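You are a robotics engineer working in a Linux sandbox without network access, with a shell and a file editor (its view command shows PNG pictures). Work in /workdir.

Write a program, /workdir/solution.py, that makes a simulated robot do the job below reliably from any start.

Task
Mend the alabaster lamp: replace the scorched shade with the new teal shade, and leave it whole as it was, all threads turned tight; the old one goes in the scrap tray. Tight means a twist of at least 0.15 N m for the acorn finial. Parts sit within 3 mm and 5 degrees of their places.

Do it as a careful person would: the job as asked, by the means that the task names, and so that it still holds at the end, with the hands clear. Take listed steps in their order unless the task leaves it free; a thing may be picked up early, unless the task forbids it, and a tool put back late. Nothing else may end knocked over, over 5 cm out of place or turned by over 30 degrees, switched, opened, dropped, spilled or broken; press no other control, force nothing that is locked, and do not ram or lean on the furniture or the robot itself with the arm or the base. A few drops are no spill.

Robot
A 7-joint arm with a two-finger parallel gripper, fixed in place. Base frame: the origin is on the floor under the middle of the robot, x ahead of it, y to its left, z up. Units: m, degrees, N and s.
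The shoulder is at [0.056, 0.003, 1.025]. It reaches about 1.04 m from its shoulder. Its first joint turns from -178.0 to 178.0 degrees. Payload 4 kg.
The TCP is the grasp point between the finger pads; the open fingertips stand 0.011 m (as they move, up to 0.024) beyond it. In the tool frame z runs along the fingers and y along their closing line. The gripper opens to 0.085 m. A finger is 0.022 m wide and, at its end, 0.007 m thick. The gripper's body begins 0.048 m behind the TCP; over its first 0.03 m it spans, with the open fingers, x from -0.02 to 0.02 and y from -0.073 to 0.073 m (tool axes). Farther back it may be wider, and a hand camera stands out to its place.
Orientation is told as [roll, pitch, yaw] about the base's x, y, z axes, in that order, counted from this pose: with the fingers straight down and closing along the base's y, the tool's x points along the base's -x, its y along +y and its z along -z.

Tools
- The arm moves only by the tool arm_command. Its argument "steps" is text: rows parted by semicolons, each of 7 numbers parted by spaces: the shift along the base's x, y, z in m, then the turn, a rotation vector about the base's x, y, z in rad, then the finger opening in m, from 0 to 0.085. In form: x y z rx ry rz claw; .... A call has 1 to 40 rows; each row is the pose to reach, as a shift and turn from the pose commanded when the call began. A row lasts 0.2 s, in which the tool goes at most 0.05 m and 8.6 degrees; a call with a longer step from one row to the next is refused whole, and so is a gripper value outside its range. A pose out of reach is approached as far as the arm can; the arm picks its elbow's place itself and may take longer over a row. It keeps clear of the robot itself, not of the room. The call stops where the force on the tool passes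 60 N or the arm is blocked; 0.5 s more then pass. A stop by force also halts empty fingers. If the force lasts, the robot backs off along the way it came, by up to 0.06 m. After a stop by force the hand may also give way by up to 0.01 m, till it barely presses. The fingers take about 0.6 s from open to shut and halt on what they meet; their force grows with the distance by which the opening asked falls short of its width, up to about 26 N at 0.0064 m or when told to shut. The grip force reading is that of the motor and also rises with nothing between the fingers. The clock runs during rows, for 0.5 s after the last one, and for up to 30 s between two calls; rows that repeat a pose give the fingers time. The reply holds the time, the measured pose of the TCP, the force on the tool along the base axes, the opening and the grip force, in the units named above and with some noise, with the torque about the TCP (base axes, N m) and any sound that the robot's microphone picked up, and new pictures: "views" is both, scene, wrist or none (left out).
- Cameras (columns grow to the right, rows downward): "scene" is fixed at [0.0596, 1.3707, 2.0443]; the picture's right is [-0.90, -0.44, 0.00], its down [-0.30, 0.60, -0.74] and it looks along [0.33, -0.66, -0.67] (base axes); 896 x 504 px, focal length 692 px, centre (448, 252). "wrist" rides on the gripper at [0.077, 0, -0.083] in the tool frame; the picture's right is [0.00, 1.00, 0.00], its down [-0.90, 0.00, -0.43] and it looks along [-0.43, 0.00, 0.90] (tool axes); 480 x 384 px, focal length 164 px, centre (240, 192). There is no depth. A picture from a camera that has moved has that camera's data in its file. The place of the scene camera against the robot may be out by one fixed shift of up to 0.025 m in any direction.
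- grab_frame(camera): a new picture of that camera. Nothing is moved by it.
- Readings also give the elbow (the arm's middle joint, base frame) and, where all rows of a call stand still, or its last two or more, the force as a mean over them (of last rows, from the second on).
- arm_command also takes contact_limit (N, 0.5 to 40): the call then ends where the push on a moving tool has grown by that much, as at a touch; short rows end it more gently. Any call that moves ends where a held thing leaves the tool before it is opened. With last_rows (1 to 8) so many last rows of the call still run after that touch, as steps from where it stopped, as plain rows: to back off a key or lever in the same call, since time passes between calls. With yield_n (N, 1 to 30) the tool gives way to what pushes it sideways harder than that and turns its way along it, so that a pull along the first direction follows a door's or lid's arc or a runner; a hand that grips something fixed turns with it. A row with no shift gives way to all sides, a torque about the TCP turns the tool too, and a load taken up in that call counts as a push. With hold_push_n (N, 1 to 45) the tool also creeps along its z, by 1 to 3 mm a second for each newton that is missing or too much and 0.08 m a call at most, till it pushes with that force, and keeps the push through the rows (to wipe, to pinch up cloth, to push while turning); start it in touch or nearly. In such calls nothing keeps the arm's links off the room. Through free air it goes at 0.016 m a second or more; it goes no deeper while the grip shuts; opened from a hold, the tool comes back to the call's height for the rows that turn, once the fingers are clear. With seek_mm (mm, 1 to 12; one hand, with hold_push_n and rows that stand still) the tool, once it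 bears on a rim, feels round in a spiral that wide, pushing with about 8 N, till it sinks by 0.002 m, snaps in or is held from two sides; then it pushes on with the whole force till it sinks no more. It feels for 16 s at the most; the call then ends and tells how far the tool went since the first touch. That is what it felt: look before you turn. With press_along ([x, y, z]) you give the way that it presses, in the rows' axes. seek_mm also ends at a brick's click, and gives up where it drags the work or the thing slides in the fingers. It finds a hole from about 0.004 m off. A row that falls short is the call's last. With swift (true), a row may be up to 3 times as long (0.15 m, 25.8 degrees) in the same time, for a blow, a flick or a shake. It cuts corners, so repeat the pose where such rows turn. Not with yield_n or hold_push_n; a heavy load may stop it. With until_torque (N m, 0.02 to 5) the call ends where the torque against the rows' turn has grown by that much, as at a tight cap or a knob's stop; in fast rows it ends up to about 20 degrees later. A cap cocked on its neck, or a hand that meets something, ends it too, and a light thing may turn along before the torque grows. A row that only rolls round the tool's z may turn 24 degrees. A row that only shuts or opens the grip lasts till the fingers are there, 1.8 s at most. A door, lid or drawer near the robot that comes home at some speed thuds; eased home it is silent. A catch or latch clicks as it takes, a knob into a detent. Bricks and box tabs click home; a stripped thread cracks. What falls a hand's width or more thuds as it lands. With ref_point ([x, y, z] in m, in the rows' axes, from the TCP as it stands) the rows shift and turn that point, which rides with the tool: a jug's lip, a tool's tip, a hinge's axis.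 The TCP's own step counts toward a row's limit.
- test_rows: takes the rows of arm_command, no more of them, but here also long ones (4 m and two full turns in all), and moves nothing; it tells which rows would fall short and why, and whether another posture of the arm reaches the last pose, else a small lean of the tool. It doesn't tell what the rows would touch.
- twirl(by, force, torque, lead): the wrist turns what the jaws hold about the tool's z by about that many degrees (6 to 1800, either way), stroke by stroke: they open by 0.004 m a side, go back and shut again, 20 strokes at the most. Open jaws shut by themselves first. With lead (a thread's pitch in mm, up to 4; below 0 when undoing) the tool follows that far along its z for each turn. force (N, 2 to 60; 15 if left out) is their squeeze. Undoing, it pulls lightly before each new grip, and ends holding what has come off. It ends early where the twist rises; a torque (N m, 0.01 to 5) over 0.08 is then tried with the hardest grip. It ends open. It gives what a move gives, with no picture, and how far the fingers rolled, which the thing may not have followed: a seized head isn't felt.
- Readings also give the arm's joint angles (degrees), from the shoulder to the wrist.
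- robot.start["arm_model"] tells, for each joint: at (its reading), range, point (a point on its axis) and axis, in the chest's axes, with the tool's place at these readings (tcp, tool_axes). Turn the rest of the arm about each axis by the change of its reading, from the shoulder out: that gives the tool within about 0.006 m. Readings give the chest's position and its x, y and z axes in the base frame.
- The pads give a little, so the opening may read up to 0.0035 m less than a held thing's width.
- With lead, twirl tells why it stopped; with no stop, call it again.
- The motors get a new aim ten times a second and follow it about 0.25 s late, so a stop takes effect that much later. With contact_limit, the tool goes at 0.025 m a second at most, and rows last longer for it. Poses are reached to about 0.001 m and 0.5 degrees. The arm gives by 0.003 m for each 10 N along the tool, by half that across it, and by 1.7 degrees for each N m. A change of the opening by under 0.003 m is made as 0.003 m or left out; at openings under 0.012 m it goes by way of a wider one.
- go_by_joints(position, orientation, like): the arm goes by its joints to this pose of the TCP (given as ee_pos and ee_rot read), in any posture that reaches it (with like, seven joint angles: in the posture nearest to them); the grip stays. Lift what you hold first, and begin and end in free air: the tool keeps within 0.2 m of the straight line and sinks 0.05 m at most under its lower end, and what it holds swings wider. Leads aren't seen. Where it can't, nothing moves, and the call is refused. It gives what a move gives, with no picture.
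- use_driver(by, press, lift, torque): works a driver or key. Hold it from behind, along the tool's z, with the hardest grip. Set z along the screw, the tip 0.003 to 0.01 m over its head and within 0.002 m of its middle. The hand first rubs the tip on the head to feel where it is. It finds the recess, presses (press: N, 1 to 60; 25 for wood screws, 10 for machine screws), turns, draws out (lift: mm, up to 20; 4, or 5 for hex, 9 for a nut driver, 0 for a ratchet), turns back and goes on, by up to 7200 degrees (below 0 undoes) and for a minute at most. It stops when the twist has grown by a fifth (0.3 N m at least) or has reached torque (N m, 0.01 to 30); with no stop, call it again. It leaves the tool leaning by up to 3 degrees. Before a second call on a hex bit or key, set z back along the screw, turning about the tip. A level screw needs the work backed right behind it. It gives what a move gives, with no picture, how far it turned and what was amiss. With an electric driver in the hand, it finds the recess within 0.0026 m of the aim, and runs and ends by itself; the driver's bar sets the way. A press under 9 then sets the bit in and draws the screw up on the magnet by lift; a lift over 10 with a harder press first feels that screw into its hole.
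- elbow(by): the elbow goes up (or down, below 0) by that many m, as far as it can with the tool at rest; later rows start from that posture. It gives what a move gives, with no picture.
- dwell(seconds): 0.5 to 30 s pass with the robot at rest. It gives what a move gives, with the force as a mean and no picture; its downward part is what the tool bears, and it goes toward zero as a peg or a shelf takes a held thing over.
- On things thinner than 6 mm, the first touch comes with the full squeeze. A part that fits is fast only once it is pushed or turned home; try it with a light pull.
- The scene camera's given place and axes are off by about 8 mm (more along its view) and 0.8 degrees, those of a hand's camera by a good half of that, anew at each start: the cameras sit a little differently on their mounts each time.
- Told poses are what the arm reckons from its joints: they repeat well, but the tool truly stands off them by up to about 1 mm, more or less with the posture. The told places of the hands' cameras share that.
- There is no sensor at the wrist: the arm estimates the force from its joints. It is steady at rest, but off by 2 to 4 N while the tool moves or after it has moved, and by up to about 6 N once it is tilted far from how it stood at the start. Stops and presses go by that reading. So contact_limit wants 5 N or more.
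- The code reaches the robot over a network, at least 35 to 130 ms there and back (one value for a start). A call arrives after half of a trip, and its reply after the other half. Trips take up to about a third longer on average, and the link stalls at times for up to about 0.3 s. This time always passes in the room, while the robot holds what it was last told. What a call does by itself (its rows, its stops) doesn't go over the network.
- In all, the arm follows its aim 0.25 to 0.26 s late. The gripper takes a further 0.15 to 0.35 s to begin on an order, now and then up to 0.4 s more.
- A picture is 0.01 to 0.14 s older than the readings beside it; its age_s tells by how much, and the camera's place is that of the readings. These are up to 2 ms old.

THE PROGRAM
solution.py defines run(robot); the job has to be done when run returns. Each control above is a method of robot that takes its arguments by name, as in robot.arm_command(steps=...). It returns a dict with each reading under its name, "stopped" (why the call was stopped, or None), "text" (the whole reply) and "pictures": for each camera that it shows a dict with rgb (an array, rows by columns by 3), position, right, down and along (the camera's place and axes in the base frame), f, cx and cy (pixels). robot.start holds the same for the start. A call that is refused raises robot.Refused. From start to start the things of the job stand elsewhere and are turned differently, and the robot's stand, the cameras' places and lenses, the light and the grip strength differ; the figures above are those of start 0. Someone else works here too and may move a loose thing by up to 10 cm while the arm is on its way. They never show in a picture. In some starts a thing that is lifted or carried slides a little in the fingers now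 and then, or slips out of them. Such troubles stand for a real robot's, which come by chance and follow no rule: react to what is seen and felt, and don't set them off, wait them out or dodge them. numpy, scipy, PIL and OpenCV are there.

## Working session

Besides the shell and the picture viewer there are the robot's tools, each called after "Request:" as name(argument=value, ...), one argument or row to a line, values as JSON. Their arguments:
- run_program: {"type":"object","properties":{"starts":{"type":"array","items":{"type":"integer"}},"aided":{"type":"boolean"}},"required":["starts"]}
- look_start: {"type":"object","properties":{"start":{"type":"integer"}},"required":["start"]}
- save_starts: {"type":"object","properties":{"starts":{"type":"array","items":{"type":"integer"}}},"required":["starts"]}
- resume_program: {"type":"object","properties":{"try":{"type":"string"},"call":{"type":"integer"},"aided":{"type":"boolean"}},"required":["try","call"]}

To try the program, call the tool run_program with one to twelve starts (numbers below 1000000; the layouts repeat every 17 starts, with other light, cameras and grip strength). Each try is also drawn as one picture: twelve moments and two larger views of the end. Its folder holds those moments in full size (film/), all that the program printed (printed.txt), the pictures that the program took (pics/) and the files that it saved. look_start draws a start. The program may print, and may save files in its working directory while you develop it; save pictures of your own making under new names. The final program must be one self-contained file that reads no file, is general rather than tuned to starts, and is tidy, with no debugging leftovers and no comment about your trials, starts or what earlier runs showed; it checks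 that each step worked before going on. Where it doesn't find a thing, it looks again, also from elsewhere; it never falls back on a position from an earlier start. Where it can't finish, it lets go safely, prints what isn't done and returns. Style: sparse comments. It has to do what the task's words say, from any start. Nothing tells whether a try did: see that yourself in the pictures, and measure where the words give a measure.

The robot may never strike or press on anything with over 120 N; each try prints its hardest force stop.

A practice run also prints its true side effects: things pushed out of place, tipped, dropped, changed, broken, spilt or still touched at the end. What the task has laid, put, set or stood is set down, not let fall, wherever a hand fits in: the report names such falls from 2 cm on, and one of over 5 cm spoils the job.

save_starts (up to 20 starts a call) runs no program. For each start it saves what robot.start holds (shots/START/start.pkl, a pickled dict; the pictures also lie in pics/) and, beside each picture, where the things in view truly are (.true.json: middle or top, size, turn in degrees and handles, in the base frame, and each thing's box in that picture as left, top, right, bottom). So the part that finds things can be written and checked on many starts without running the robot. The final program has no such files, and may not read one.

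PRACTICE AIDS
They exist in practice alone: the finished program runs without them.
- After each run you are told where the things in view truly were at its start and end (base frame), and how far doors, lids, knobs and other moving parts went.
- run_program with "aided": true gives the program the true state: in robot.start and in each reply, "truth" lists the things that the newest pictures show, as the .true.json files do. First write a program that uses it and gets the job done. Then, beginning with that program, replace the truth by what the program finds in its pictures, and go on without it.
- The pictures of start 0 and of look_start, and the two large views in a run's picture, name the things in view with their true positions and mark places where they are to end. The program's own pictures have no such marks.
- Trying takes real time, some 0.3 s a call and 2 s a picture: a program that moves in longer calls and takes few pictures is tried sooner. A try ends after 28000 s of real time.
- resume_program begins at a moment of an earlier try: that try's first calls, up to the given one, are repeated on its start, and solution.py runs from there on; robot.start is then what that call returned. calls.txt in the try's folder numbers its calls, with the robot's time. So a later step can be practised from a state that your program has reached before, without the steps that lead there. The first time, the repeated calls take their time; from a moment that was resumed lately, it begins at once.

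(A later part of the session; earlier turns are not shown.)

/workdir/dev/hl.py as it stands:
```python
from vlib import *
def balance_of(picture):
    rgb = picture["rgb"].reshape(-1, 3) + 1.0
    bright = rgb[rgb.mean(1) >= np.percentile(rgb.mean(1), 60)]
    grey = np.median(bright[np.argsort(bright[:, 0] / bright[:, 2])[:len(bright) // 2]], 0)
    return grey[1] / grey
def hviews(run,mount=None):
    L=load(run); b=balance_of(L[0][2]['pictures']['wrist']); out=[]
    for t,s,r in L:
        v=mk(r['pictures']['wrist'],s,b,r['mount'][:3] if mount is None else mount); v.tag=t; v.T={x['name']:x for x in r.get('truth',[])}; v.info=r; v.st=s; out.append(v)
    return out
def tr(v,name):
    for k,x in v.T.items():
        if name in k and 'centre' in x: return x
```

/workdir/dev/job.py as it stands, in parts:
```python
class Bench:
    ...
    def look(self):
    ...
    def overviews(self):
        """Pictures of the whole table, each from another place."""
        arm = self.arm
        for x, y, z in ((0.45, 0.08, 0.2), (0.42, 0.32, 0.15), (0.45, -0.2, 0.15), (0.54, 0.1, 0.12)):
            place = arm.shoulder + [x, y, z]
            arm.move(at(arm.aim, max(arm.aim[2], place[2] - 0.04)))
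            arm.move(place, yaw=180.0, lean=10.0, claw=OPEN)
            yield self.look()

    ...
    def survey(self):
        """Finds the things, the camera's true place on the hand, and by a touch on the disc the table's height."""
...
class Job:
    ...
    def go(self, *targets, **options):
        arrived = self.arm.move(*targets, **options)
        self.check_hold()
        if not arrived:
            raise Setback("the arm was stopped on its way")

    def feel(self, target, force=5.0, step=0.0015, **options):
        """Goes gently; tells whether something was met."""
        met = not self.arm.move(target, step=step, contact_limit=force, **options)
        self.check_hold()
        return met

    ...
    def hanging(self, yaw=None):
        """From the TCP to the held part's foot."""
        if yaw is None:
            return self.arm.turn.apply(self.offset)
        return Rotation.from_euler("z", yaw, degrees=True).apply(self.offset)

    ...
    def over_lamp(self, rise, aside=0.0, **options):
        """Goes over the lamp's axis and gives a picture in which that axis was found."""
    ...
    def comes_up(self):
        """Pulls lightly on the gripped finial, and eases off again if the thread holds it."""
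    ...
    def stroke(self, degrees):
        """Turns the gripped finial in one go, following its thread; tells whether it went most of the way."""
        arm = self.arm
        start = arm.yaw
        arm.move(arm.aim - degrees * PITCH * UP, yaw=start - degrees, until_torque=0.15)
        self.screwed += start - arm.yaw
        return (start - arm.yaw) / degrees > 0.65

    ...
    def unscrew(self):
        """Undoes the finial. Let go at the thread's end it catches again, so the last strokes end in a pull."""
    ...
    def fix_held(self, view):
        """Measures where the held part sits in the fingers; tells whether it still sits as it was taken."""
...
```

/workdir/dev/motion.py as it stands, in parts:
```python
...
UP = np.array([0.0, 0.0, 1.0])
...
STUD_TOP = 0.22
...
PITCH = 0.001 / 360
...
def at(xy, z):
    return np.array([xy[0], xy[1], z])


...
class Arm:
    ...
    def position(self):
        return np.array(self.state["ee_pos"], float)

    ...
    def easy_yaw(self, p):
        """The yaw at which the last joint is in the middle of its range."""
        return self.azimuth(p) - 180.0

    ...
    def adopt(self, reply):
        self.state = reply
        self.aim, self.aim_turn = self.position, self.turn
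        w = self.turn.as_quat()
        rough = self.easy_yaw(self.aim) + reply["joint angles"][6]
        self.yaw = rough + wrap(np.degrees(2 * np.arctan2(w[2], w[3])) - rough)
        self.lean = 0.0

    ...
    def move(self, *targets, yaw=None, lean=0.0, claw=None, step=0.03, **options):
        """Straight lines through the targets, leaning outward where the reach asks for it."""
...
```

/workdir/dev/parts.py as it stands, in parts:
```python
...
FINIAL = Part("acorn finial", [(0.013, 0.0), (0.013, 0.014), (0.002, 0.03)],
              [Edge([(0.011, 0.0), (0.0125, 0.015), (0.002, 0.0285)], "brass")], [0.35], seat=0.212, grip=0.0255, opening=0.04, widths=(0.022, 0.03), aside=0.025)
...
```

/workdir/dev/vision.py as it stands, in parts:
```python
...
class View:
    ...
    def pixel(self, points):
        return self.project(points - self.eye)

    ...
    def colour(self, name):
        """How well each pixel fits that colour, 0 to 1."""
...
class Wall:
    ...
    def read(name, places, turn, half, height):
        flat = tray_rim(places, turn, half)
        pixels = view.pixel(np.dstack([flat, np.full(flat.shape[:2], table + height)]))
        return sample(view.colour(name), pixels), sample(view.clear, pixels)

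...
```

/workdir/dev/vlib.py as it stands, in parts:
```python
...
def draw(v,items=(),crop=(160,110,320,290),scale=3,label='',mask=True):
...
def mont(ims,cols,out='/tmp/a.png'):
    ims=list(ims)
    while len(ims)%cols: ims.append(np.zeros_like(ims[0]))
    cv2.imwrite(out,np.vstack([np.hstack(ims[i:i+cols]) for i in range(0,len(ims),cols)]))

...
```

```bash
cd /workdir/runs; tail -28 023_start7/trace.txt | cut -c1-230; echo; tail -22 023_start9/trace.txt | cut -c1-230 | head -16
```

```text
546 ffini:put_on  [0.6688, 0.0001, 0.9886] [-0.3, 0.1, -179.8] w0.026 F[1.0, -0.7, -1.7]   
548 ffini:put_on>feel  [0.6687, 0.0001, 0.9843] [-0.2, 0.3, -179.8] w0.026 F[3.1, -0.2, 0.1]   
549 ffini:put_on>is_on>stroke  [0.6688, 0.0003, 0.9843] [-0.2, 0.2, 173.1] w0.026 F[1.4, 1.2, -0.4] stopped in row 3: the torque grew by the amount asked; the commanded p  
    is_on: False short 0.1
550 ffini:put_on  [0.6686, 0.0002, 0.9986] [-0.1, -0.2, 173.1] w0.0256 F[-0.7, 0.4, -16.9]   
552 ffini:put_on>over_lamp  [0.6439, 0.0006, 1.0053] [-0.3, -0.2, 179.9] w0.0256 F[0.6, 0.5, -16.2]   
  pic 39 put_on>over_lamp
    fix_lamp: False [671.7, -0.3] err[25.7, -1.3] tilt0
    fix_lamp: False [671.7, -0.3] err[25.7, -1.3] tilt0
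553 ffini:put_on>over_lamp  [0.6285, 0.0011, 1.0019] [-0.4, -0.3, 179.9] w0.0256 F[1.8, 0.3, -16.1]   
  pic 40 put_on>over_lamp
    fix_lamp: False [671.7, -0.3] err[41.7, -2.3] tilt0
    fix_lamp: False [671.7, -0.3] err[41.7, -2.3] tilt0
555 ffini:put_on>over_lamp  [0.6131, 0.0009, 1.0023] [-0.4, -0.1, 179.9] w0.0256 F[0.7, 1.4, -15.7]   
  pic 41 put_on>over_lamp
    fix_lamp: False [671.7, -0.3] err[57.7, -2.3] tilt0
    fix_lamp: False [671.7, -0.3] err[57.7, -2.3] tilt0
557 ffini:put_on>over_lamp  [0.5983, 0.0001, 1.0023] [-0.3, 0.0, 179.9] w0.0256 F[0.3, 2.0, -15.4]   
  pic 42 put_on>over_lamp
    fix_lamp: False [671.7, -0.3] err[73.7, -1.3] tilt1
    fix_lamp: False [671.7, -0.3] err[73.7, -1.3] tilt1
  pic 43 withdraw>lay_aside
    free_spot: acorn finial [-31.8, 170.3] yaw -124
562 ffini:withdraw>lay_aside>set_down  [0.6388, 0.1696, 0.9789] [-0.1, 1.7, -123.5] w0.0256 F[-1.0, 0.8, -15.3] stopped in row 16: the force on the tool passed its limit at 72 N (the  
563 ffini:withdraw  [0.6401, 0.1704, 0.9768] [0.4, 2.4, -123.5] w0.0256 F[-0.3, 0.8, -12.4] stopped in row 4: the force on the tool changed by as much as was aske  
566 ffini:withdraw  [0.6399, 0.1709, 0.9743] [0.4, 2.3, -123.5] w0.0405 F[-1.2, 2.0, -1.4]   
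567 ffini:withdraw  [0.6398, 0.1701, 1.0531] [0.4, 0.0, -123.5] w0.0405 F[-0.1, 1.4, -2.0]   
569 ffini:withdraw  [0.4621, 0.1188, 1.1726] [0.5, 0.1, -123.5] w0.0853 F[0.9, 0.5, -2.2]   

    survey: table 0.7401 mount [-0.3, -1.1, -6.7] lamp [520.3, 148.1] tray (array([ 0.50026454, -0.16791586]), np.float64(0.0)) teal [0.5291971  0.40688168]
37 rfini:unscrew>over_lamp  [0.5198, 0.1479, 1.0153] [0.2, -0.1, -162.1] w0.0452 F[0.7, 0.8, -0.7]   
  pic 5 unscrew>over_lamp
    fix_lamp: True [520.2, 148.1] err[0.2, -1.9] tilt0
41 rfini:unscrew>feel  [0.5199, 0.1483, 0.9784] [0.2, -0.2, -162.1] w0.0452 F[0.2, 1.8, 2.5]   
103 rfini:unscrew twirl [0.5197, 0.1493, 0.9807] [-0.6, 0.0, 48.0] w0.0409 F[-0.6, 1.9, 1.2]   -750.0
173 rfini:unscrew twirl [0.5197, 0.1486, 0.9822] [0.0, -0.2, 47.6] w0.0409 F[-2.2, 0.2, -0.2]   -720.0
240 rfini:unscrew twirl [0.5193, 0.1483, 0.9835] [0.5, -0.2, -72.7] w0.0405 F[-1.5, 1.6, -0.9]   -600.0
242 rfini:unscrew  [0.5194, 0.1484, 0.9836] [0.5, -0.2, -72.7] w0.0405 F[-1.4, 1.6, -0.8]   
248 rfini:unscrew  [0.5204, 0.1484, 0.9833] [-0.2, -0.1, 97.8] w0.0405 F[-0.2, 0.5, 1.0]   
250 rfini:unscrew>shut_on  [0.5199, 0.1485, 0.9834] [-0.1, 0.0, 97.9] w0.0256 F[-2.1, -0.2, 1.5]   
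258 rfini:unscrew>stroke  [0.5201, 0.1487, 0.9834] [0.0, -0.1, -61.9] w0.0256 F[-3.3, 0.3, 0.7]   
260 rfini:unscrew>comes_up  [0.5203, 0.1478, 0.9921] [0.2, -0.2, -62.0] w0.0256 F[-1.5, 0.9, -1.7]   
261 rfini:unscrew  [0.52, 0.1483, 1.0152] [0.2, -0.2, -62.0] w0.0 F[-2.5, 1.0, -0.6] stopped in row 4: the held thing left the tool; the commanded pose is  thud 
264 rfini:fetch>pick  [0.5206, 0.1491, 0.9557] [0.7, 0.4, -137.1] w0.038 F[-2.8, -0.9, 4.4] stopped in row 13: the force on the tool passed its limit at 72 N (the  
266 rfini:fetch>pick  [0.5217, 0.1494, 0.9556] [0.5, 1.2, -150.7] w0.0405 F[-3.1, -0.3, 6.4] stopped in row 4: the force on the tool passed its limit at 86 N (the   
```

```bash
cd /workdir/runs; for s in 2 5 8 0 10; do echo "== $s"; grep -E "fix_held|is_on|left the|stroke|comes_up|thud" 023_start$s/trace.txt | cut -c1-190; done
```

```text
== 2
269 rfini:unscrew>stroke  [0.6696, 0.1504, 0.9842] [-0.1, 0.2, -66.1] w0.0255 F[1.0, 2.0, -0.3]   
271 rfini:unscrew>comes_up  [0.6703, 0.1494, 0.9925] [-0.2, 0.1, -66.2] w0.0255 F[-0.5, -0.6, -0.9]   
    fix_held: True offset [-25.6, 0.8, -93.9] err[-1.4, -0.8] tilt0
    is_on: True short -0.1
    fix_held: True offset [0.3, 1.6, -27.0] err[0.1, -1.3] tilt0
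    is_on: True short 0.1
    fix_held: True offset [-1.7, 1.3, -25.2] err[0.3, -1.4] tilt0
    is_on: True short -0.1
    fix_held: False offset [1.6, 0.4, -25.9] err[-1.0, -1.7] tilt0
    fix_held: True offset [-0.6, 1.2, -25.3] err[-0.4, -1.8] tilt0
    is_on: False short 2.2
    fix_held: True offset [-0.6, 1.3, -25.3] err[-0.7, -1.2] tilt0
    is_on: False short 2.0
    fix_held: True offset [-1.2, 1.5, -25.3] err[-0.5, -1.1] tilt0
    is_on: False short 2.1
    fix_held: True offset [-0.4, 1.3, -25.3] err[-0.9, -1.1] tilt0
655 ffini:put_on>is_on>stroke  [0.6695, 0.1504, 0.9838] [-0.1, -0.2, 53.7] w0.0255 F[2.4, 2.0, 0.5]   
657 ffini:put_on>is_on>comes_up  [0.6698, 0.1509, 0.9837] [-0.2, -0.2, 53.9] w0.0255 F[1.8, 1.0, -1.3] stopped in row 7: the force on the tool changed by as much as was aske  
658 ffini:put_on>is_on>comes_up  [0.6699, 0.1509, 0.9837] [-0.3, -0.2, 53.9] w0.0255 F[3.0, 0.8, -1.0]   
    is_on: True short -0.1
== 5
254 rfini:unscrew>stroke  [0.5705, 0.0503, 0.9838] [0.0, 0.0, -74.3] w0.0264 F[-2.7, 0.8, 1.0]   
257 rfini:unscrew>comes_up  [0.571, 0.0495, 0.9918] [-0.1, 0.0, -74.3] w0.0264 F[-0.7, -1.2, 0.4]   
    fix_held: True offset [-27.4, 0.1, -95.3] err[1.3, -1.7] tilt0
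    is_on: True short -0.3
    fix_held: True offset [0.4, 0.2, -27.5] err[1.0, 0.1] tilt0
    is_on: True short -0.0
    fix_held: False offset [-2.4, 0.5, -25.2] err[2.7, -0.4] tilt0
    fix_held: False offset [-2.4, 0.9, -25.4] err[2.0, -0.7] tilt0
538 frose:put_on>over_lamp  [0.5586, 0.2071, 0.878] [0.2, 0.4, -117.5] w0.0092 F[-0.6, -0.2, 1.0] stopped in row 5: the held thing left the tool; the commanded pose is   
    fix_held: True offset [-1.1, 0.6, -25.1] err[0.9, -0.3] tilt0
    is_on: True short -0.2
    fix_held: False offset [-2.4, 0.5, -25.6] err[2.1, -0.1] tilt0
    fix_held: True offset [-0.7, -0.3, -25.2] err[0.7, 0.7] tilt0
631 ffini:put_on>is_on>stroke  [0.5701, 0.0497, 0.9825] [0.2, 0.7, 101.1] w0.0256 F[0.8, -2.4, 0.3] stopped in row 14: the torque grew by the amount asked; the commanded   
    is_on: False short -0.3
== 8
257 rfini:unscrew>stroke  [0.6201, 0.1513, 0.9846] [0.1, -0.1, 127.5] w0.026 F[-1.1, -0.4, -0.9] stopped in row 6: the torque grew by the amount asked; the commanded p  
258 rfini:unscrew>comes_up  [0.62, 0.1516, 0.9849] [0.0, -0.1, 129.5] w0.026 F[0.1, -1.2, -1.3] stopped in row 6: the force on the tool changed by as much as was aske  
259 rfini:unscrew>comes_up  [0.62, 0.1516, 0.9849] [0.0, -0.1, 129.5] w0.026 F[0.5, -1.1, -1.3]   
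268 rfini:unscrew>stroke  [0.6197, 0.1506, 0.9843] [0.3, 0.0, -157.5] w0.0252 F[-0.3, -1.1, -0.7] stopped in row 17: the torque grew by the amount asked; the commanded   
271 rfini:unscrew>comes_up  [0.6195, 0.1503, 0.9925] [0.3, 0.0, -155.0] w0.0252 F[1.2, -0.8, -1.5]   
    fix_held: True offset [-24.1, -1.1, -95.1] err[0.5, 1.5] tilt0
    is_on: True short 0.4
    fix_held: True offset [-0.0, -1.1, -27.7] err[0.0, 1.7] tilt0
    is_on: True short -0.1
    fix_held: False offset [-2.0, -0.5, -25.5] err[0.7, 0.6] tilt0
    fix_held: True offset [-2.4, -0.4, -24.9] err[0.2, 0.8] tilt0
    is_on: False short 16.0
    fix_held: True offset [-3.1, -0.9, -24.9] err[1.0, 1.1] tilt0
    is_on: True short 0.3
    fix_held: True offset [0.5, 0.7, -25.9] err[-0.1, 0.3] tilt1
    is_on: False short 2.1
    fix_held: True offset [0.1, 0.3, -25.9] err[0.2, -0.2] tilt1
    is_on: False short 2.1
    fix_held: True offset [2.0, -0.8, -25.9] err[-2.6, 0.7] tilt0
    is_on: False short 2.3
    fix_held: True offset [1.4, -0.9, -25.9] err[-1.2, 0.6] tilt0
    is_on: False short 2.2
    fix_held: True offset [0.0, 0.3, -25.9] err[-0.5, 0.3] tilt0
    is_on: False short 2.1
    fix_held: True offset [-0.1, 0.1, -25.9] err[0.6, 0.4] tilt0
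    is_on: False short 2.3
    fix_held: True offset [1.0, -0.7, -25.9] err[-0.6, 1.0] tilt0
    is_on: False short 2.1
    fix_held: True offset [-0.3, 0.5, -25.9] err[0.1, -0.2] tilt0
    is_on: False short 2.2
    fix_held: True offset [-0.0, 0.0, -25.9] err[0.4, 0.2] tilt0
    is_on: False short 2.3
    fix_held: True offset [-0.3, -0.8, -25.9] err[0.6, 1.7] tilt0
    is_on: False short 2.2
    fix_held: False offset [-1.9, 0.2, -25.6] err[0.7, 0.1] tilt0
    fix_held: True offset [0.8, -0.8, -25.8] err[-1.7, 0.8] tilt0
    is_on: False short 2.0
    fix_held: False offset [-1.7, -0.6, -25.8] err[0.1, 0.7] tilt0
    fix_held: True offset [-1.2, 0.4, -24.8] err[0.1, -0.5] tilt1
    is_on: False short 2.3
    fix_held: True offset [-1.5, 0.5, -24.8] err[-0.1, 0.2] tilt1
    is_on: False short 1.8
    fix_held: True offset [-1.6, -0.4, -24.8] err[0.1, 1.0] tilt1
    is_on: False short 2.1
    fix_held: True offset [-1.8, -0.5, -24.8] err[0.3, 1.3] tilt1
809 ffini:put_on>is_on>stroke  [0.6206, 0.1537, 0.9837] [-0.1, -0.1, 141.2] w0.0249 F[1.6, 1.8, 0.7] stopped in row 9: the torque grew by the amount asked; the commanded p  
    is_on: False short -0.1
== 0
250 rfini:unscrew>stroke  [0.621, 0.1983, 0.9834] [0.0, -0.1, 125.9] w0.0262 F[-0.6, -0.6, 1.7] stopped in row 5: the torque grew by the amount asked; the commanded p  
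252 rfini:unscrew>comes_up  [0.621, 0.1983, 0.9836] [0.0, -0.1, 125.8] w0.0262 F[-1.1, -0.7, 1.8] stopped in row 6: the force on the tool changed by as much as was aske  
253 rfini:unscrew>comes_up  [0.621, 0.1983, 0.9836] [0.0, -0.1, 125.8] w0.0259 F[-0.9, -0.7, 1.9]   
259 rfini:unscrew>stroke  [0.6209, 0.1988, 0.983] [0.0, -0.2, 127.1] w0.0269 F[-1.7, 1.1, 0.2] stopped in row 5: the torque grew by the amount asked; the commanded p  
261 rfini:unscrew>comes_up  [0.6209, 0.1988, 0.983] [0.0, -0.2, 127.0] w0.0269 F[-1.4, 0.4, 0.2] stopped in row 7: the force on the tool changed by as much as was aske  
262 rfini:unscrew>comes_up  [0.6209, 0.1988, 0.983] [0.0, -0.2, 127.0] w0.0269 F[-1.1, 0.5, 0.1]   
268 rfini:unscrew>stroke  [0.6205, 0.1988, 0.9845] [-0.1, -0.2, 115.7] w0.0253 F[0.4, -0.5, 1.3] stopped in row 3: the torque grew by the amount asked; the commanded p  
270 rfini:unscrew>comes_up  [0.6205, 0.1988, 0.9845] [-0.1, -0.3, 113.7] w0.0253 F[-0.4, -1.2, 1.9] stopped in row 6: the force on the tool changed by as much as was aske  
270 rfini:unscrew>comes_up  [0.6205, 0.1988, 0.9845] [-0.1, -0.3, 113.7] w0.0253 F[-0.1, -1.1, 1.7]   
278 rfini:unscrew>stroke  [0.6208, 0.1991, 0.9832] [0.0, -0.1, -156.9] w0.0269 F[0.9, -0.1, 0.9] stopped in row 17: the torque grew by the amount asked; the commanded   
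281 rfini:unscrew>comes_up  [0.6205, 0.1992, 0.9914] [0.1, -0.1, -156.9] w0.0269 F[0.0, -0.2, -0.6]   
326 rrose:lay_aside>set_down>feel  [0.4601, 0.1798, 0.8156] [-0.2, -0.2, -36.0] w0.0 F[0.2, 0.2, 0.9] stopped in row 13: the held thing left the tool; the commanded pose is  
    fix_held: False offset [-27.9, 2.3, -93.0] err[4.4, -5.7] tilt7
    fix_held: True offset [-27.2, 1.3, -96.6] err[1.3, -2.7] tilt3
    is_on: True short 0.3
    fix_held: True offset [0.5, 0.8, -27.4] err[0.1, -1.0] tilt0
    is_on: False short 28.1
    fix_held: True offset [0.1, 0.7, -27.4] err[0.4, -1.5] tilt0
    is_on: True short -0.1
    fix_held: False offset [-3.6, 1.2, -25.0] err[2.3, -1.0] tilt0
617 frose:put_on>lay_aside>set_down  [0.509, 0.3162, 0.9197] [0.1, -0.2, -84.9] w0.0 F[-0.3, -1.1, 0.5] stopped in row 18: the held thing left the tool; the commanded pose is thud 
    fix_held: True offset [-1.2, 0.7, -24.9] err[0.2, -1.0] tilt1
    is_on: True short 0.1
    fix_held: True offset [0.1, 0.1, -26.3] err[-0.4, -0.8] tilt1
    is_on: False short 2.3
    fix_held: True offset [-0.1, 0.5, -26.3] err[0.1, -0.9] tilt1
    is_on: False short 2.2
    fix_held: True offset [0.0, 0.3, -26.3] err[-0.5, -1.6] tilt1
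    is_on: False short 2.1
    fix_held: True offset [0.1, 0.6, -26.3] err[-0.0, -1.6] tilt0
701 ffini:put_on>is_on>stroke  [0.6203, 0.1998, 0.9844] [0.0, -0.4, 59.1] w0.0259 F[0.7, -0.7, 0.9]   
703 ffini:put_on>is_on>comes_up  [0.6202, 0.1997, 0.9845] [0.0, -0.5, 59.3] w0.0259 F[1.5, 0.5, -1.7] stopped in row 6: the force on the tool changed by as much as was aske  
703 ffini:put_on>is_on>comes_up  [0.6201, 0.1996, 0.9845] [0.0, -0.6, 59.3] w0.0259 F[1.7, 0.4, -1.6]   
    is_on: True short 0.4
== 10
260 rfini:unscrew>stroke  [0.5696, 0.1503, 0.9833] [-0.2, -0.2, -63.1] w0.0256 F[1.5, 1.7, 2.2]   
263 rfini:unscrew>comes_up  [0.5697, 0.1502, 0.9917] [-0.2, -0.2, -63.3] w0.0256 F[-0.1, 1.4, 1.7]   
    fix_held: True offset [-27.2, -0.8, -96.5] err[4.0, -0.2] tilt3
    is_on: True short -0.0
    fix_held: True offset [-1.8, 0.5, -27.3] err[1.1, 0.8] tilt0
    is_on: False short 30.1
    fix_held: True offset [-1.4, 0.1, -27.3] err[1.1, 0.4] tilt0
    is_on: False short 28.7
    fix_held: True offset [-1.8, 0.1, -27.3] err[1.5, 0.4] tilt0
    is_on: True short 0.1
    fix_held: True offset [-3.7, -0.2, -25.5] err[0.7, 0.8] tilt0
    is_on: True short -0.1
    fix_held: True offset [-0.9, 0.3, -25.5] err[1.0, 0.8] tilt0
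    is_on: False short 1.9
    fix_held: True offset [-0.7, -0.3, -25.5] err[0.4, 0.8] tilt0
    is_on: False short 1.8
    fix_held: True offset [-0.5, -0.5, -25.5] err[0.3, 1.1] tilt0
578 ffini:put_on>is_on>stroke  [0.57, 0.1496, 0.9832] [-0.1, 0.1, -179.7] w0.0256 F[2.0, 0.5, 1.6] stopped in row 3: the torque grew by the amount asked; the commanded p  
    is_on: False short -0.1
```

```bash
cd /workdir/dev; cat t18.py; python3 t18.py 023 2>&1 | cut -c1-200 | head -70
```

```text
from hl import *
import sys,glob
H={'fini':('finial',0.015),'rose':('rosette',0.005),'disc':('disc',0.006),'shad':('teal',0.052),'shadO':('scorched',0.052)}
for run in sorted(glob.glob(f'/workdir/runs/{sys.argv[1]}_*')):
    run=run.split('/')[-1]; out=[]; n=0
    for i,(t,s,r) in enumerate(load(run)):
        k=t.split(':')[0][1:]
        if k in H and s['finger_force']>5:
            T=[x for x in r['truth'] if H[k][0] in x['name'] and 'centre' in x]
            if not T: continue
            n+=1; d=np.array(T[0]['centre'])-[0,0,H[k][1]]-s['ee_pos']-Rotation.from_euler('xyz',s['ee_rot'],degrees=True).apply(r['offset'])
            if abs(d[2])>0.0025 or T[0]['tilt']>2: out.append(f"{i}:{t} {np.round(d*1000).astype(int).tolist()} t{T[0]['tilt']}")
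    print(run,n,out[:5])
023_start0 28 ['26:fshad:put_on>over_lamp [-2, 2, -3] t3', '27:fshad:put_on>over_lamp [-4, 3, -4] t7', '28:fshad:put_on [-4, 3, -5] t7', '29:fshad:put_on>lay_aside [-4, 6, -7] t7', '34:fshad:put_on>ov
023_start10 25 ['19:fshad:put_on>over_lamp [-3, 0, 0] t3', '20:fshad:put_on>over_lamp [-3, 0, -1] t3', '21:fshad:put_on [-3, 0, -1] t3']
023_start15 1 []
023_start2 21 []
023_start5 26 ['30:frose:put_on>over_lamp [-1, 0, -3] t0', '31:frose:put_on [-1, 0, -3] t0', '32:frose:put_on>lay_aside [-3, 0, -3] t0']
023_start7 19 []
023_start8 57 []
023_start9 0 []
```

```bash
cd /workdir/runs; awk '/ffini/{f=1} f' 023_start8/trace.txt | grep -E "fix_lamp|fix_held|is_on:|put_on>feel" | cut -c1-130 | head -44
```

```text
    fix_lamp: True [621.4, 150.5] err[1.4, 0.5] tilt0
    fix_held: True offset [0.5, 0.7, -25.9] err[-0.1, 0.3] tilt1
592 ffini:put_on>feel  [0.6225, 0.1517, 0.9871] [0.1, 0.2, -165.0] w0.0252 F[1.4, -0.3, 0.7] stopped in row 7: the force on the to
    is_on: False short 2.1
    fix_lamp: True [621.6, 150.6] err[1.6, 0.6] tilt0
    fix_held: True offset [0.1, 0.3, -25.9] err[0.2, -0.2] tilt1
599 ffini:put_on>feel  [0.6217, 0.1511, 0.9871] [0.1, 0.2, -165.0] w0.0252 F[1.1, -0.7, 1.9] stopped in row 8: the force on the to
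    is_on: False short 2.1
    fix_lamp: True [621.8, 150.6] err[1.8, 0.6] tilt0
    fix_held: True offset [2.0, -0.8, -25.9] err[-2.6, 0.7] tilt0
606 ffini:put_on>feel  [0.6252, 0.1502, 0.9873] [0.1, 0.2, -165.0] w0.0252 F[1.0, 0.2, 1.2] stopped in row 8: the force on the too
    is_on: False short 2.3
    fix_lamp: True [621.6, 150.9] err[1.6, 0.9] tilt0
    fix_held: True offset [1.4, -0.9, -25.9] err[-1.2, 0.6] tilt0
614 ffini:put_on>feel  [0.6219, 0.1498, 0.9872] [0.1, 0.2, -165.0] w0.0252 F[0.5, -0.9, 1.0] stopped in row 7: the force on the to
    is_on: False short 2.2
    fix_lamp: True [621.7, 150.9] err[1.7, 0.9] tilt0
    fix_held: True offset [0.0, 0.3, -25.9] err[-0.5, 0.3] tilt0
620 ffini:put_on>feel  [0.6218, 0.1526, 0.9871] [0.1, 0.2, -165.0] w0.0252 F[2.4, 0.3, 1.8] stopped in row 7: the force on the too
    is_on: False short 2.1
    fix_lamp: True [621.7, 150.8] err[1.7, 0.8] tilt0
    fix_held: True offset [-0.1, 0.1, -25.9] err[0.6, 0.4] tilt0
627 ffini:put_on>feel  [0.6215, 0.1501, 0.9873] [0.1, 0.2, -165.0] w0.0252 F[1.1, -1.7, 0.6] stopped in row 7: the force on the to
    is_on: False short 2.3
    fix_lamp: True [621.8, 150.8] err[1.8, 0.8] tilt0
    fix_held: True offset [1.0, -0.7, -25.9] err[-0.6, 1.0] tilt0
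634 ffini:put_on>feel  [0.6252, 0.153, 0.9871] [0.1, 0.2, -165.0] w0.0252 F[1.0, -0.2, 1.6] stopped in row 8: the force on the too
    is_on: False short 2.1
    fix_lamp: True [621.8, 150.4] err[1.8, 0.4] tilt0
    fix_held: True offset [-0.3, 0.5, -25.9] err[0.1, -0.2] tilt0
641 ffini:put_on>feel  [0.6191, 0.1487, 0.9872] [0.1, 0.2, -165.0] w0.0252 F[1.4, -1.0, 1.1] stopped in row 7: the force on the to
    is_on: False short 2.2
    fix_lamp: True [621.6, 150.7] err[1.6, 0.7] tilt0
    fix_held: True offset [-0.0, 0.0, -25.9] err[0.4, 0.2] tilt0
648 ffini:put_on>feel  [0.6196, 0.1526, 0.9873] [0.1, 0.2, -165.0] w0.0252 F[0.7, -0.1, 1.8] stopped in row 7: the force on the to
    is_on: False short 2.3
    fix_lamp: True [621.7, 150.8] err[1.7, 0.8] tilt0
    fix_held: True offset [-0.3, -0.8, -25.9] err[0.6, 1.7] tilt0
655 ffini:put_on>feel  [0.6242, 0.1478, 0.9872] [0.1, 0.2, -165.0] w0.0252 F[0.5, -1.2, 0.8] stopped in row 7: the force on the to
    is_on: False short 2.2
    fix_lamp: True [621.8, 150.8] err[1.8, 0.8] tilt0
    fix_held: False offset [-1.9, 0.2, -25.6] err[0.7, 0.1] tilt0
    fix_lamp: True [621.6, 150.7] err[1.6, 0.7] tilt0
    fix_held: True offset [0.8, -0.8, -25.8] err[-1.7, 0.8] tilt0
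```

```bash
cd /workdir/dev; python3 - <<'E'
s=open('job.py').read()
s=s.replace('''        arm = self.arm
        start = arm.yaw
        arm.move(arm.aim - degrees * PITCH * UP, yaw=start - degrees, until_torque=0.15)
        self.screwed += start - arm.yaw
        return (start - arm.yaw) / degrees > 0.65
''','''        arm = self.arm
        if degrees < 0:
            arm.move(arm.aim + 0.0013 * UP)
        arm.move(arm.aim - degrees * PITCH * UP, yaw=arm.yaw - degrees)
        self.screwed += degrees
''').replace("following its thread; tells whether it went most of the way.","following its thread; undoing, with a light pull.")
open('job.py','w').write(s)
E
cat > expF.py <<'E'


def run(robot):
    job = Job(robot); bench, arm = job.bench, job.arm
    bench.survey()
    log = open('exp.txt', 'w')
    def T(name):
        t = [x for x in robot.grab_frame(camera='wrist')['truth'] if name in x['name'] and 'centre' in x]
        return t and (t[0]['centre'], t[0]['tilt'], t[0].get('turn'))
    job.unscrew()
    print('base', T('disc'), file=log, flush=True)
    part = FINIAL
    yaw = arm.easy_yaw(bench.lamp); entry = STUD_TOP; seat = entry - 0.002
    job.over_lamp(entry + part.grip + 0.016, part.aside, yaw=yaw)
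    print('offset', job.offset, file=log)
    for k, nudge in enumerate([(0, 0), (1, 0), (0, -2), (-2, 0), (2, 2), (0, 3), (-3, -2), (0, 0)]):
        base = at(bench.lamp + 0.001 * np.array(nudge), bench.table) - job.hanging(yaw)
        job.go(base + (entry + 0.012) * UP, step=0.01, yaw=yaw)
        job.go(base + (entry + 0.003) * UP, step=0.003)
        job.feel(at(arm.aim, base[2] + seat - 0.002), step=0.001)
        s0 = arm.position[2] - base[2] - seat; t0 = arm.state['time']; p0 = arm.position
        r = robot.arm_command(steps="0 0 0 0 0 0 0; 0 0 0 0 0 0 0; 0 0 0 0 0 0 0", hold_push_n=8, seek_mm=5)
        arm.adopt(r)
        print(nudge, 'short', round(s0 * 1000, 1), '->', round((arm.position[2] - base[2] - seat) * 1000, 1), 'at', np.round((arm.position - base)[:2] * 1000 + nudge, 1), 't', round(r['time'] - t0, 1), r['force'], r['stopped'], '|', r['text'][:330].replace('\n', ' ') if k < 3 else '', file=log, flush=True)
        print('   ', T('finial'), T('disc'), file=log, flush=True)
        if not job.comes_up():
            job.stroke(-30)
            print('   stuck', job.comes_up(), file=log, flush=True)
        if job.feel(at(arm.aim, base[2] + entry + 0.012), force=7): break
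E
cat motion.py vision.py parts.py job.py expF.py harness.py > ../solution.py
```

```text
(no output)
```

Request:
run_program(
  starts=[8,7],
  aided=true,
)

```text
start 8: the program ran to its end; ended at 323 s after 48 calls; force stops 0; side effects: mend finial is still touched; picture: runs/024_start8/film.png
truly, at the start (base frame, m): new teal shade middle [0.559, 0.483, 0.792], turned 37.0 degrees; diffuser disc middle [0.62, 0.15, 0.936], turned -90.0 degrees; copper rosette middle [0.62, 0.15, 0.947], turned -90.0 degrees; acorn finial middle [0.62, 0.15, 0.967], turned -90.0 degrees; scorched shade middle [0.62, 0.151, 0.878], turned -90.0 degrees; scrap tray top [0.6, -0.17, 0.743], turned -90.0 degrees; pygmy bulb middle [0.62, 0.15, 0.859], turned -90.0 degrees
truly, at the end (base frame, m): new teal shade middle [0.559, 0.483, 0.792], turned 37.0 degrees; diffuser disc middle [0.619, 0.152, 0.937], turned -89.0 degrees; copper rosette middle [0.619, 0.152, 0.948], turned -91.0 degrees; acorn finial middle [0.619, 0.154, 0.974], turned -75.0 degrees; scorched shade middle [0.619, 0.152, 0.879], turned -91.0 degrees; scrap tray top [0.6, -0.17, 0.743], turned -90.0 degrees; pygmy bulb middle [0.62, 0.151, 0.861], turned -90.0 degrees; alabaster lamp base middle [0.62, 0.151, 0.851], turned -90.0 degrees; leaflet middle [0.875, 0.347, 0.873], turned -86.0 degrees; scrap tray middle [0.6, -0.17, 0.755], turned -90.0 degrees

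start 7: the program ran to its end; ended at 295 s after 40 calls; force stops 0; side effects: mend finial is still touched; picture: runs/024_start7/film.png
truly, at the start (base frame, m): new teal shade middle [0.629, 0.245, 0.792], turned 80.0 degrees; diffuser disc middle [0.67, 0.0, 0.936], turned -90.0 degrees; copper rosette middle [0.67, 0.0, 0.947], turned -90.0 degrees; acorn finial middle [0.67, 0.0, 0.967], turned -90.0 degrees; scorched shade middle [0.67, 0.001, 0.878], turned -90.0 degrees; scrap tray top [0.65, -0.32, 0.743], turned -90.0 degrees
truly, at the end (base frame, m): new teal shade middle [0.629, 0.245, 0.792], turned 80.0 degrees; diffuser disc middle [0.676, 0.003, 0.937], turned -91.0 degrees; copper rosette middle [0.677, 0.003, 0.948], turned -91.0 degrees; acorn finial middle [0.677, 0.003, 0.974], turned -89.0 degrees; scorched shade middle [0.675, 0.003, 0.879], turned -91.0 degrees; scrap tray top [0.65, -0.32, 0.743], turned -90.0 degrees; pygmy bulb middle [0.674, 0.002, 0.861], turned -91.0 degrees; alabaster lamp base middle [0.674, 0.002, 0.851], turned -91.0 degrees; leaflet middle [0.921, 0.263, 0.873], turned -86.0 degrees; scrap tray middle [0.65, -0.32, 0.755], turned -90.0 degrees
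```

```bash
cd /workdir/runs; cat 024_start8/exp.txt | cut -c1-620; cat 024_start7/exp.txt | cut -c1-250
```

```text
base ([0.62, 0.151, 0.936], 0, None)
offset [ 0.00023872 -0.         -0.0259447 ]
(0, 0) short 1.9 -> 0.6 at [-4.3 -6.4] t 17.2 [4.9, 1.9, 6.2] None | time: 291.4 ee_pos: [0.6174, 0.1458, 0.9856] ee_rot: [0.1, 1.1, -164.6] force: [4.9, 1.9, 6.2] mean force: [0.63, 0.15, 7.01] moment: [0.4, -0.41, 0.06] grip_width: 0.0255 finger_force: 27.7 joint angles: [13.7, 38.5, -1.8, 62.4, 1.2, 78.0, 0.0] elbow: [0.3161, 0.0571, 1.3541] joints allow a turn about the tool's z of: [200.0, -
    ([0.617, 0.145, 0.974], 1, None) ([0.618, 0.146, 0.937], 1, None)
(1, 0) short 2.0 -> 1.1 at [-1.2  1.9] t 17.2 [2.0, -6.8, 7.4] None | time: 318.3 ee_pos: [0.6205, 0.1541, 0.9861] ee_rot: [1.6, -1.2, -165.4] force: [2.0, -6.8, 7.4] mean force: [1.02, -0.61, 7.18] moment: [-0.43, -0.18, -0.02] grip_width: 0.0255 finger_force: 27.6 joint angles: [15.6, 41.2, -1.1, 57.2, 2.3, 82.8, -2.1] elbow: [0.3277, 0.0689, 1.3409] joints allow a turn about the tool's z of: [1
    ([0.62, 0.153, 0.974], 1, None) ([0.62, 0.152, 0.937], 1, None)
base ([0.671, 0.0, 0.936], 0, None)
offset [ 0.00018523 -0.         -0.02615036]
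(0, 0) short 0.6 -> 1.2 at [4.9 2.1] t 17.2 [-4.8, -1.3, 5.7] None | time: 290.7 ee_pos: [0.6768, 0.0009, 0.9857] ee_rot: [0.1, -0.1, 179.8] force: [-4.8, -1.3, 5.7] mean force: [-0.1, 0.03, 6.03] moment: [-0.58, 0.12, -0.04] grip_width: 0.0256 finge
    ([0.676, 0.001, 0.974], 1, None) ([0.675, 0.001, 0.937], 1, None)
```

```bash
cd /workdir/dev; cat > expF.py <<'E'


def run(robot):
    job = Job(robot); bench, arm = job.bench, job.arm
    bench.survey()
    log = open('exp.txt', 'w')
    job.unscrew()
    part = FINIAL
    yaw = arm.easy_yaw(bench.lamp); entry = STUD_TOP; seat = entry - 0.002
    for k in range(3):
        job.over_lamp(entry + part.grip + 0.016, part.aside, yaw=yaw)
        keep = job.offset.copy(); job.fix_held(bench.look())
        print('lamp', (bench.lamp*1000).round(1), 'seen offset', (job.hanging(yaw)*1000).round(1), file=log); job.offset = keep
    base = at(bench.lamp, bench.table) - job.hanging(yaw)
    print('offset', (job.hanging(yaw)*1000).round(1), file=log)
    job.go(base + (entry + 0.012) * UP, step=0.01, yaw=yaw)
    rows = []
    for y in np.arange(-3, 3.1, 0.75):
        line = ''
        for x in np.arange(-3, 3.1, 0.75):
            p = base + [x / 1000, y / 1000, 0]
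            job.go(p + (entry + 0.003) * UP, step=0.003)
            job.feel(at(arm.aim, base[2] + seat - 0.002), step=0.001)
            s = arm.position[2] - base[2] - seat
            rows.append([*(arm.position - base)[:2], s]); line += f'{s*1000:5.1f}'
            if job.feel(at(arm.aim, base[2] + entry + 0.004), force=7, step=0.001):
                line += '!'
                job.feel(at(arm.aim, base[2] + seat)); job.stroke(-20)
                if job.feel(at(arm.aim, base[2] + entry + 0.004), force=7, step=0.001): print(line, 'stuck', file=log, flush=True); return
                job.go(arm.aim, yaw=yaw)
        print(f'{y:5.2f}', line, file=log, flush=True)
    job.over_lamp(entry + part.grip + 0.016, part.aside, yaw=yaw)
    print('lamp', (bench.lamp*1000).round(1), 'time', arm.state['time'], file=log, flush=True)
    np.save('rows.npy', rows)
E
cat motion.py vision.py parts.py job.py expF.py harness.py > ../solution.py
```

```text
(no output)
```

Request:
run_program(
  starts=[8,7,3],
  aided=true,
)

```text
start 8: the program ran to its end; ended at 628 s after 284 calls; force stops 0; side effects: mend finial is still touched; picture: runs/025_start8/film.png
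truly, at the start (base frame, m): new teal shade middle [0.559, 0.483, 0.792], turned 37.0 degrees; diffuser disc middle [0.62, 0.15, 0.936], turned -90.0 degrees; copper rosette middle [0.62, 0.15, 0.947], turned -90.0 degrees; acorn finial middle [0.62, 0.15, 0.967], turned -90.0 degrees; scorched shade middle [0.62, 0.151, 0.878], turned -90.0 degrees; scrap tray top [0.6, -0.17, 0.743], turned -90.0 degrees; pygmy bulb middle [0.62, 0.15, 0.859], turned -90.0 degrees
truly, at the end (base frame, m): new teal shade middle [0.559, 0.483, 0.792], turned 37.0 degrees; diffuser disc middle [0.622, 0.155, 0.936], turned -90.0 degrees; copper rosette middle [0.622, 0.155, 0.947], turned -83.0 degrees; acorn finial middle [0.596, 0.145, 0.99], turned -75.0 degrees; scorched shade middle [0.622, 0.156, 0.878], turned -90.0 degrees; scrap tray top [0.6, -0.17, 0.743], turned -90.0 degrees; pygmy bulb middle [0.622, 0.155, 0.859], turned -91.0 degrees; alabaster lamp base middle [0.622, 0.155, 0.85], turned -91.0 degrees; leaflet middle [0.875, 0.347, 0.873], turned -86.0 degrees; scrap tray middle [0.6, -0.17, 0.755], turned -90.0 degrees

start 7: the program ran to its end; ended at 633 s after 289 calls; force stops 0; side effects: mend finial is still touched; picture: runs/025_start7/film.png
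truly, at the start (base frame, m): new teal shade middle [0.629, 0.245, 0.792], turned 80.0 degrees; diffuser disc middle [0.67, 0.0, 0.936], turned -90.0 degrees; copper rosette middle [0.67, 0.0, 0.947], turned -90.0 degrees; acorn finial middle [0.67, 0.0, 0.967], turned -90.0 degrees; scorched shade middle [0.67, 0.001, 0.878], turned -90.0 degrees; scrap tray top [0.65, -0.32, 0.743], turned -90.0 degrees
truly, at the end (base frame, m): new teal shade middle [0.629, 0.245, 0.792], turned 80.0 degrees; diffuser disc middle [0.674, 0.002, 0.936], turned -78.0 degrees; copper rosette middle [0.674, 0.002, 0.947], turned -78.0 degrees; acorn finial middle [0.645, 0.0, 0.99], turned -90.0 degrees; scorched shade middle [0.674, 0.003, 0.878], turned -78.0 degrees; scrap tray top [0.65, -0.32, 0.743], turned -90.0 degrees; pygmy bulb middle [0.674, 0.002, 0.859], turned -78.0 degrees; alabaster lamp base middle [0.674, 0.002, 0.85], turned -78.0 degrees; scrap tray middle [0.65, -0.32, 0.755], turned -90.0 degrees; leaflet middle [0.921, 0.263, 0.873], turned -86.0 degrees

start 3: the program ran to its end; ended at 617 s after 284 calls; force stops 0; side effects: mend finial is still touched; picture: runs/025_start3/film.png
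truly, at the start (base frame, m): new teal shade middle [0.623, 0.249, 0.792], turned -42.0 degrees; diffuser disc middle [0.62, 0.0, 0.936], turned -90.0 degrees; copper rosette middle [0.62, 0.0, 0.947], turned -90.0 degrees; acorn finial middle [0.62, 0.0, 0.967], turned -90.0 degrees; scorched shade middle [0.62, 0.001, 0.878], turned -90.0 degrees; scrap tray top [0.6, -0.32, 0.743], turned -90.0 degrees; pygmy bulb middle [0.62, 0.0, 0.859], turned -90.0 degrees
truly, at the end (base frame, m): new teal shade middle [0.623, 0.249, 0.792], turned -42.0 degrees; diffuser disc middle [0.622, 0.005, 0.936], turned -91.0 degrees; copper rosette middle [0.621, 0.005, 0.947], turned -115.0 degrees; acorn finial middle [0.594, 0.001, 0.989], turned -90.0 degrees; scorched shade middle [0.622, 0.006, 0.878], turned -91.0 degrees; scrap tray top [0.6, -0.32, 0.743], turned -90.0 degrees; pygmy bulb middle [0.621, 0.004, 0.859], turned -90.0 degrees; alabaster lamp base middle [0.621, 0.004, 0.85], turned -90.0 degrees; scrap tray middle [0.6, -0.32, 0.755], turned -90.0 degrees
```

```bash
cd /workdir/runs; cat 025_start*/exp.txt | cut -c1-250
```

```text
lamp [6.176e+02 4.000e-01] seen offset [  0.3   0.3 -25.6]
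lamp [617.5   0.7] seen offset [  0.1   0.5 -25.6]
lamp [6.173e+02 6.000e-01] seen offset [ -0.4   0.2 -25.6]
offset [  0.    0.  -25.6]
-3.00   2.4  2.6  2.4  2.5  2.3  2.3  2.4  2.4  2.3
-2.25   2.5  2.4  2.3  2.4  2.3  2.4  0.2  0.3  0.3
-1.50   2.5  2.8  2.7  2.7  2.5  0.9  1.0  1.2  1.3
-0.75   3.2  3.5  3.5  3.3  3.5  3.3  3.3  1.4  1.6
 0.00   3.5  3.8  3.5  3.4  3.4  3.5  1.9  1.8  1.7
 0.75   3.6  3.6  3.6  3.5  3.8  3.4  1.7  1.4  3.8
 1.50   3.5  3.5  3.7  3.7  3.5  3.4  3.6  3.4  1.6
 2.25   3.5  3.5  3.5  3.5  3.6  3.6  3.6  1.6  1.7
 3.00   3.5  3.6  3.4  3.4  3.4  3.7  3.4  1.5  1.5
lamp [620.3   4.4] time 616.5
lamp [671.6  -1.6] seen offset [  2.2  -0.3 -26.2]
lamp [671.6  -1.1] seen offset [  2.   -0.3 -26.2]
lamp [671.6  -1.1] seen offset [  2.2  -0.2 -26.2]
offset [  0.1  -0.  -26.2]
-3.00   2.3  2.2  2.3  2.3  2.3  2.3  2.1  2.1  2.3
-2.25   2.4  2.1  2.3  2.2  2.3  2.1  2.3  2.3  2.2
-1.50   2.2  2.4  2.3  2.2  2.2  2.2  2.1  2.2  2.2
-0.75   0.3  0.5  2.5  2.6  2.6  2.6  2.6  2.5  2.7
 0.00   0.4  0.7  0.7  0.9!  0.8  1.0  0.9  0.9  0.9
 0.75   3.0  3.1  3.1  3.2  3.0  2.7  0.9  0.6  1.1
 1.50   3.0  3.2  2.9  3.0  2.8  3.1  3.1  3.1  1.0
 2.25   2.8  3.0  3.0  3.0  3.0  3.0  3.0  3.0  0.8
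 3.00   2.9  2.9  3.0  3.0  2.8  3.0  3.0  3.0  0.8
lamp [674.9   1.6] time 633.0
lamp [621.  152.3] seen offset [  1.2   0.8 -25.7]
lamp [621.3 152.3] seen offset [ -0.   -0.8 -25.6]
lamp [620.9 152.2] seen offset [  0.3  -0.5 -25.6]
offset [  0.6   0.2 -25.6]
-3.00   2.3  2.2  2.4  2.4  2.3  2.2  2.1  2.1  2.3
-2.25   2.3  2.3  2.3  0.4  0.5  1.0  0.9  1.0  1.0
-1.50   3.2  3.1  3.1  3.0  2.9  0.9  0.9  0.9  0.8
-0.75   3.0  3.0  2.7  2.9  2.8  3.0  0.8  0.7  1.0
 0.00   3.0  3.1  3.1  3.0  3.1  2.8  2.8  3.0  2.8
 0.75   3.0  3.0  3.0  3.0  2.8  2.9  3.0  2.9  0.8
 1.50   2.8  2.8  3.0  2.9  3.1  2.9  0.8  1.0  0.8
 2.25   2.8  2.7  2.7  2.8  2.8  2.7  2.7  0.8  0.6
 3.00   2.7  2.8  2.9  2.8  2.9  2.8  2.7  0.8  2.6
lamp [623.4 155.8] time 627.9
```

```bash
cd /workdir/dev; cat ../runs/022_*/exp.txt | awk '{print}' | cut -c1-100 | grep -E "finial|rosette"; python3 - <<'E'
from hl import *
V=hviews('022_start1')
for v in V:
    t=tr(v,'finial')
    if t and t['tilt']>20: print(t); break
print(V[0].T.keys())
E
```

```text
acorn finial off3 ran 0.052 from lamp 0.069 z 0.011 tilt 127
copper rosette low7 ran 0.005 from lamp 0.159 z 0.005 tilt 0
acorn finial off7 ran 1.548 from lamp 1.618 z -0.729 tilt 127
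copper rosette axis ran 0.0 from lamp 0.0 z 0.207 tilt 0
acorn finial axis ran 0.001 from lamp 0.001 z 0.233 tilt 0
acorn finial off3 ran 0.19 from lamp 0.219 z 0.011 tilt 127
copper rosette off3 ran 0.151 from lamp 0.175 z 0.016 tilt 90
acorn finial axis ran 0.103 from lamp 0.103 z 0.015 tilt 0
copper rosette off3 ran 0.01 from lamp 0.039 z 0.193 tilt 10
acorn finial off7 ran 1.771 from lamp 1.823 z -0.727 tilt 90
copper rosette off7 ran 0.064 from lamp 0.13 z 0.005 tilt 0
acorn finial low7 ran 0.001 from lamp 0.158 z 0.015 tilt 0
copper rosette axis ran 0.0 from lamp 0.0 z 0.207 tilt 0
acorn finial high ran 0.001 from lamp 0.156 z 0.015 tilt 0
copper rosette off3 ran 0.165 from lamp 0.194 z 0.016 tilt 90
acorn finial off7 ran 0.829 from lamp 0.891 z -0.727 tilt 90
copper rosette low7 ran 0.003 from lamp 0.16 z 0.005 tilt 0
acorn finial off3 ran 0.017 from lamp 0.048 z 0.202 tilt 10Traceback (most recent call last):
  File "<stdin>", line 2, in <module>
  File "/workdir/dev/hl.py", line 10, in hviews
    v=mk(r['pictures']['wrist'],s,b,r['mount'][:3] if mount is None else mount); v.tag=t; v.T={x['name']:x for x in r.get('truth',[])}; v.info=r; v.st=s; out.append(v)
         ~~~~~~~~~~~~~^^^^^^^^^
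KeyError: 'wrist'
```

View /workdir/start0/pics/000_scene.png

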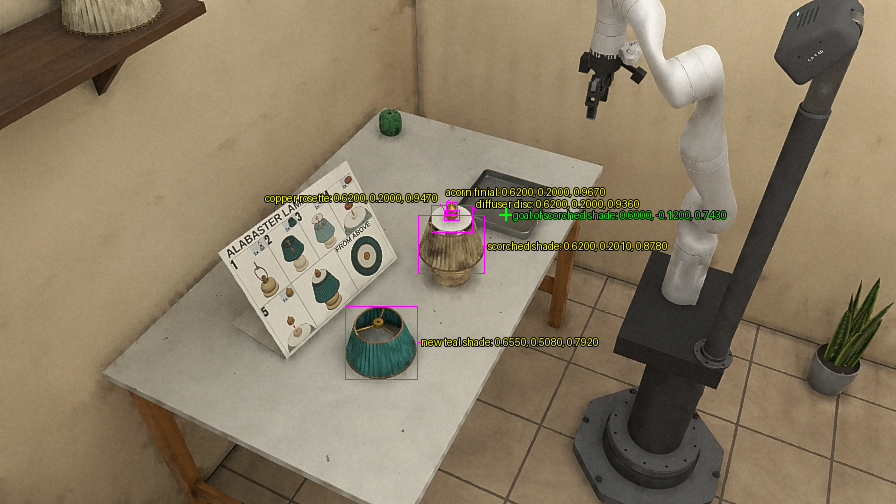

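```bash
cd /workdir/dev; sed -i "s/    for t,s,r in L:/    for t,s,r in L:\n        if 'wrist' not in r['pictures']: continue/" hl.py; python3 - <<'E'
from hl import *
import glob
ims=[]; first=True
for run in sorted(glob.glob('/workdir/runs/022_*')):
    V=hviews(run.split('/')[-1])
    for v in V:
        for n,c in (('finial','brass'),('rosette','copper')):
            t=tr(v,n)
            if t and t['tilt']>20 and t['centre'][2]>0.7:
                if first: print(t); first=False
                p=v.pixel(np.array(t['centre'])).round().astype(int)
                if not(20<p[0]<460 and 20<p[1]<364): continue
                crop=(p[0]-20,p[1]-20,p[0]+20,p[1]+20)
                a=draw(v,crop=crop,scale=4,label=f"{n[:3]} {t['tilt']} d{np.linalg.norm(v.eye-t['centre']):.2f}",mask=False)
                m=np.dstack([v.colour(k)[crop[1]:crop[3],crop[0]:crop[2]] for k in ('metal','brass','copper')])
                ims+= [a,cv2.resize((m*255).astype(np.uint8),None,fx=4,fy=4,interpolation=0)]
print(len(ims)); mont(ims[:36],6)
E
```

```text
{'name': 'acorn finial', 'centre': [0.543, 0.265, 0.751], 'size': [0.026, 0.026, 0.03], 'yaw': -31.0, 'tilt': 127, 'foot_top_z': [0.729, 0.772]}
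40
```

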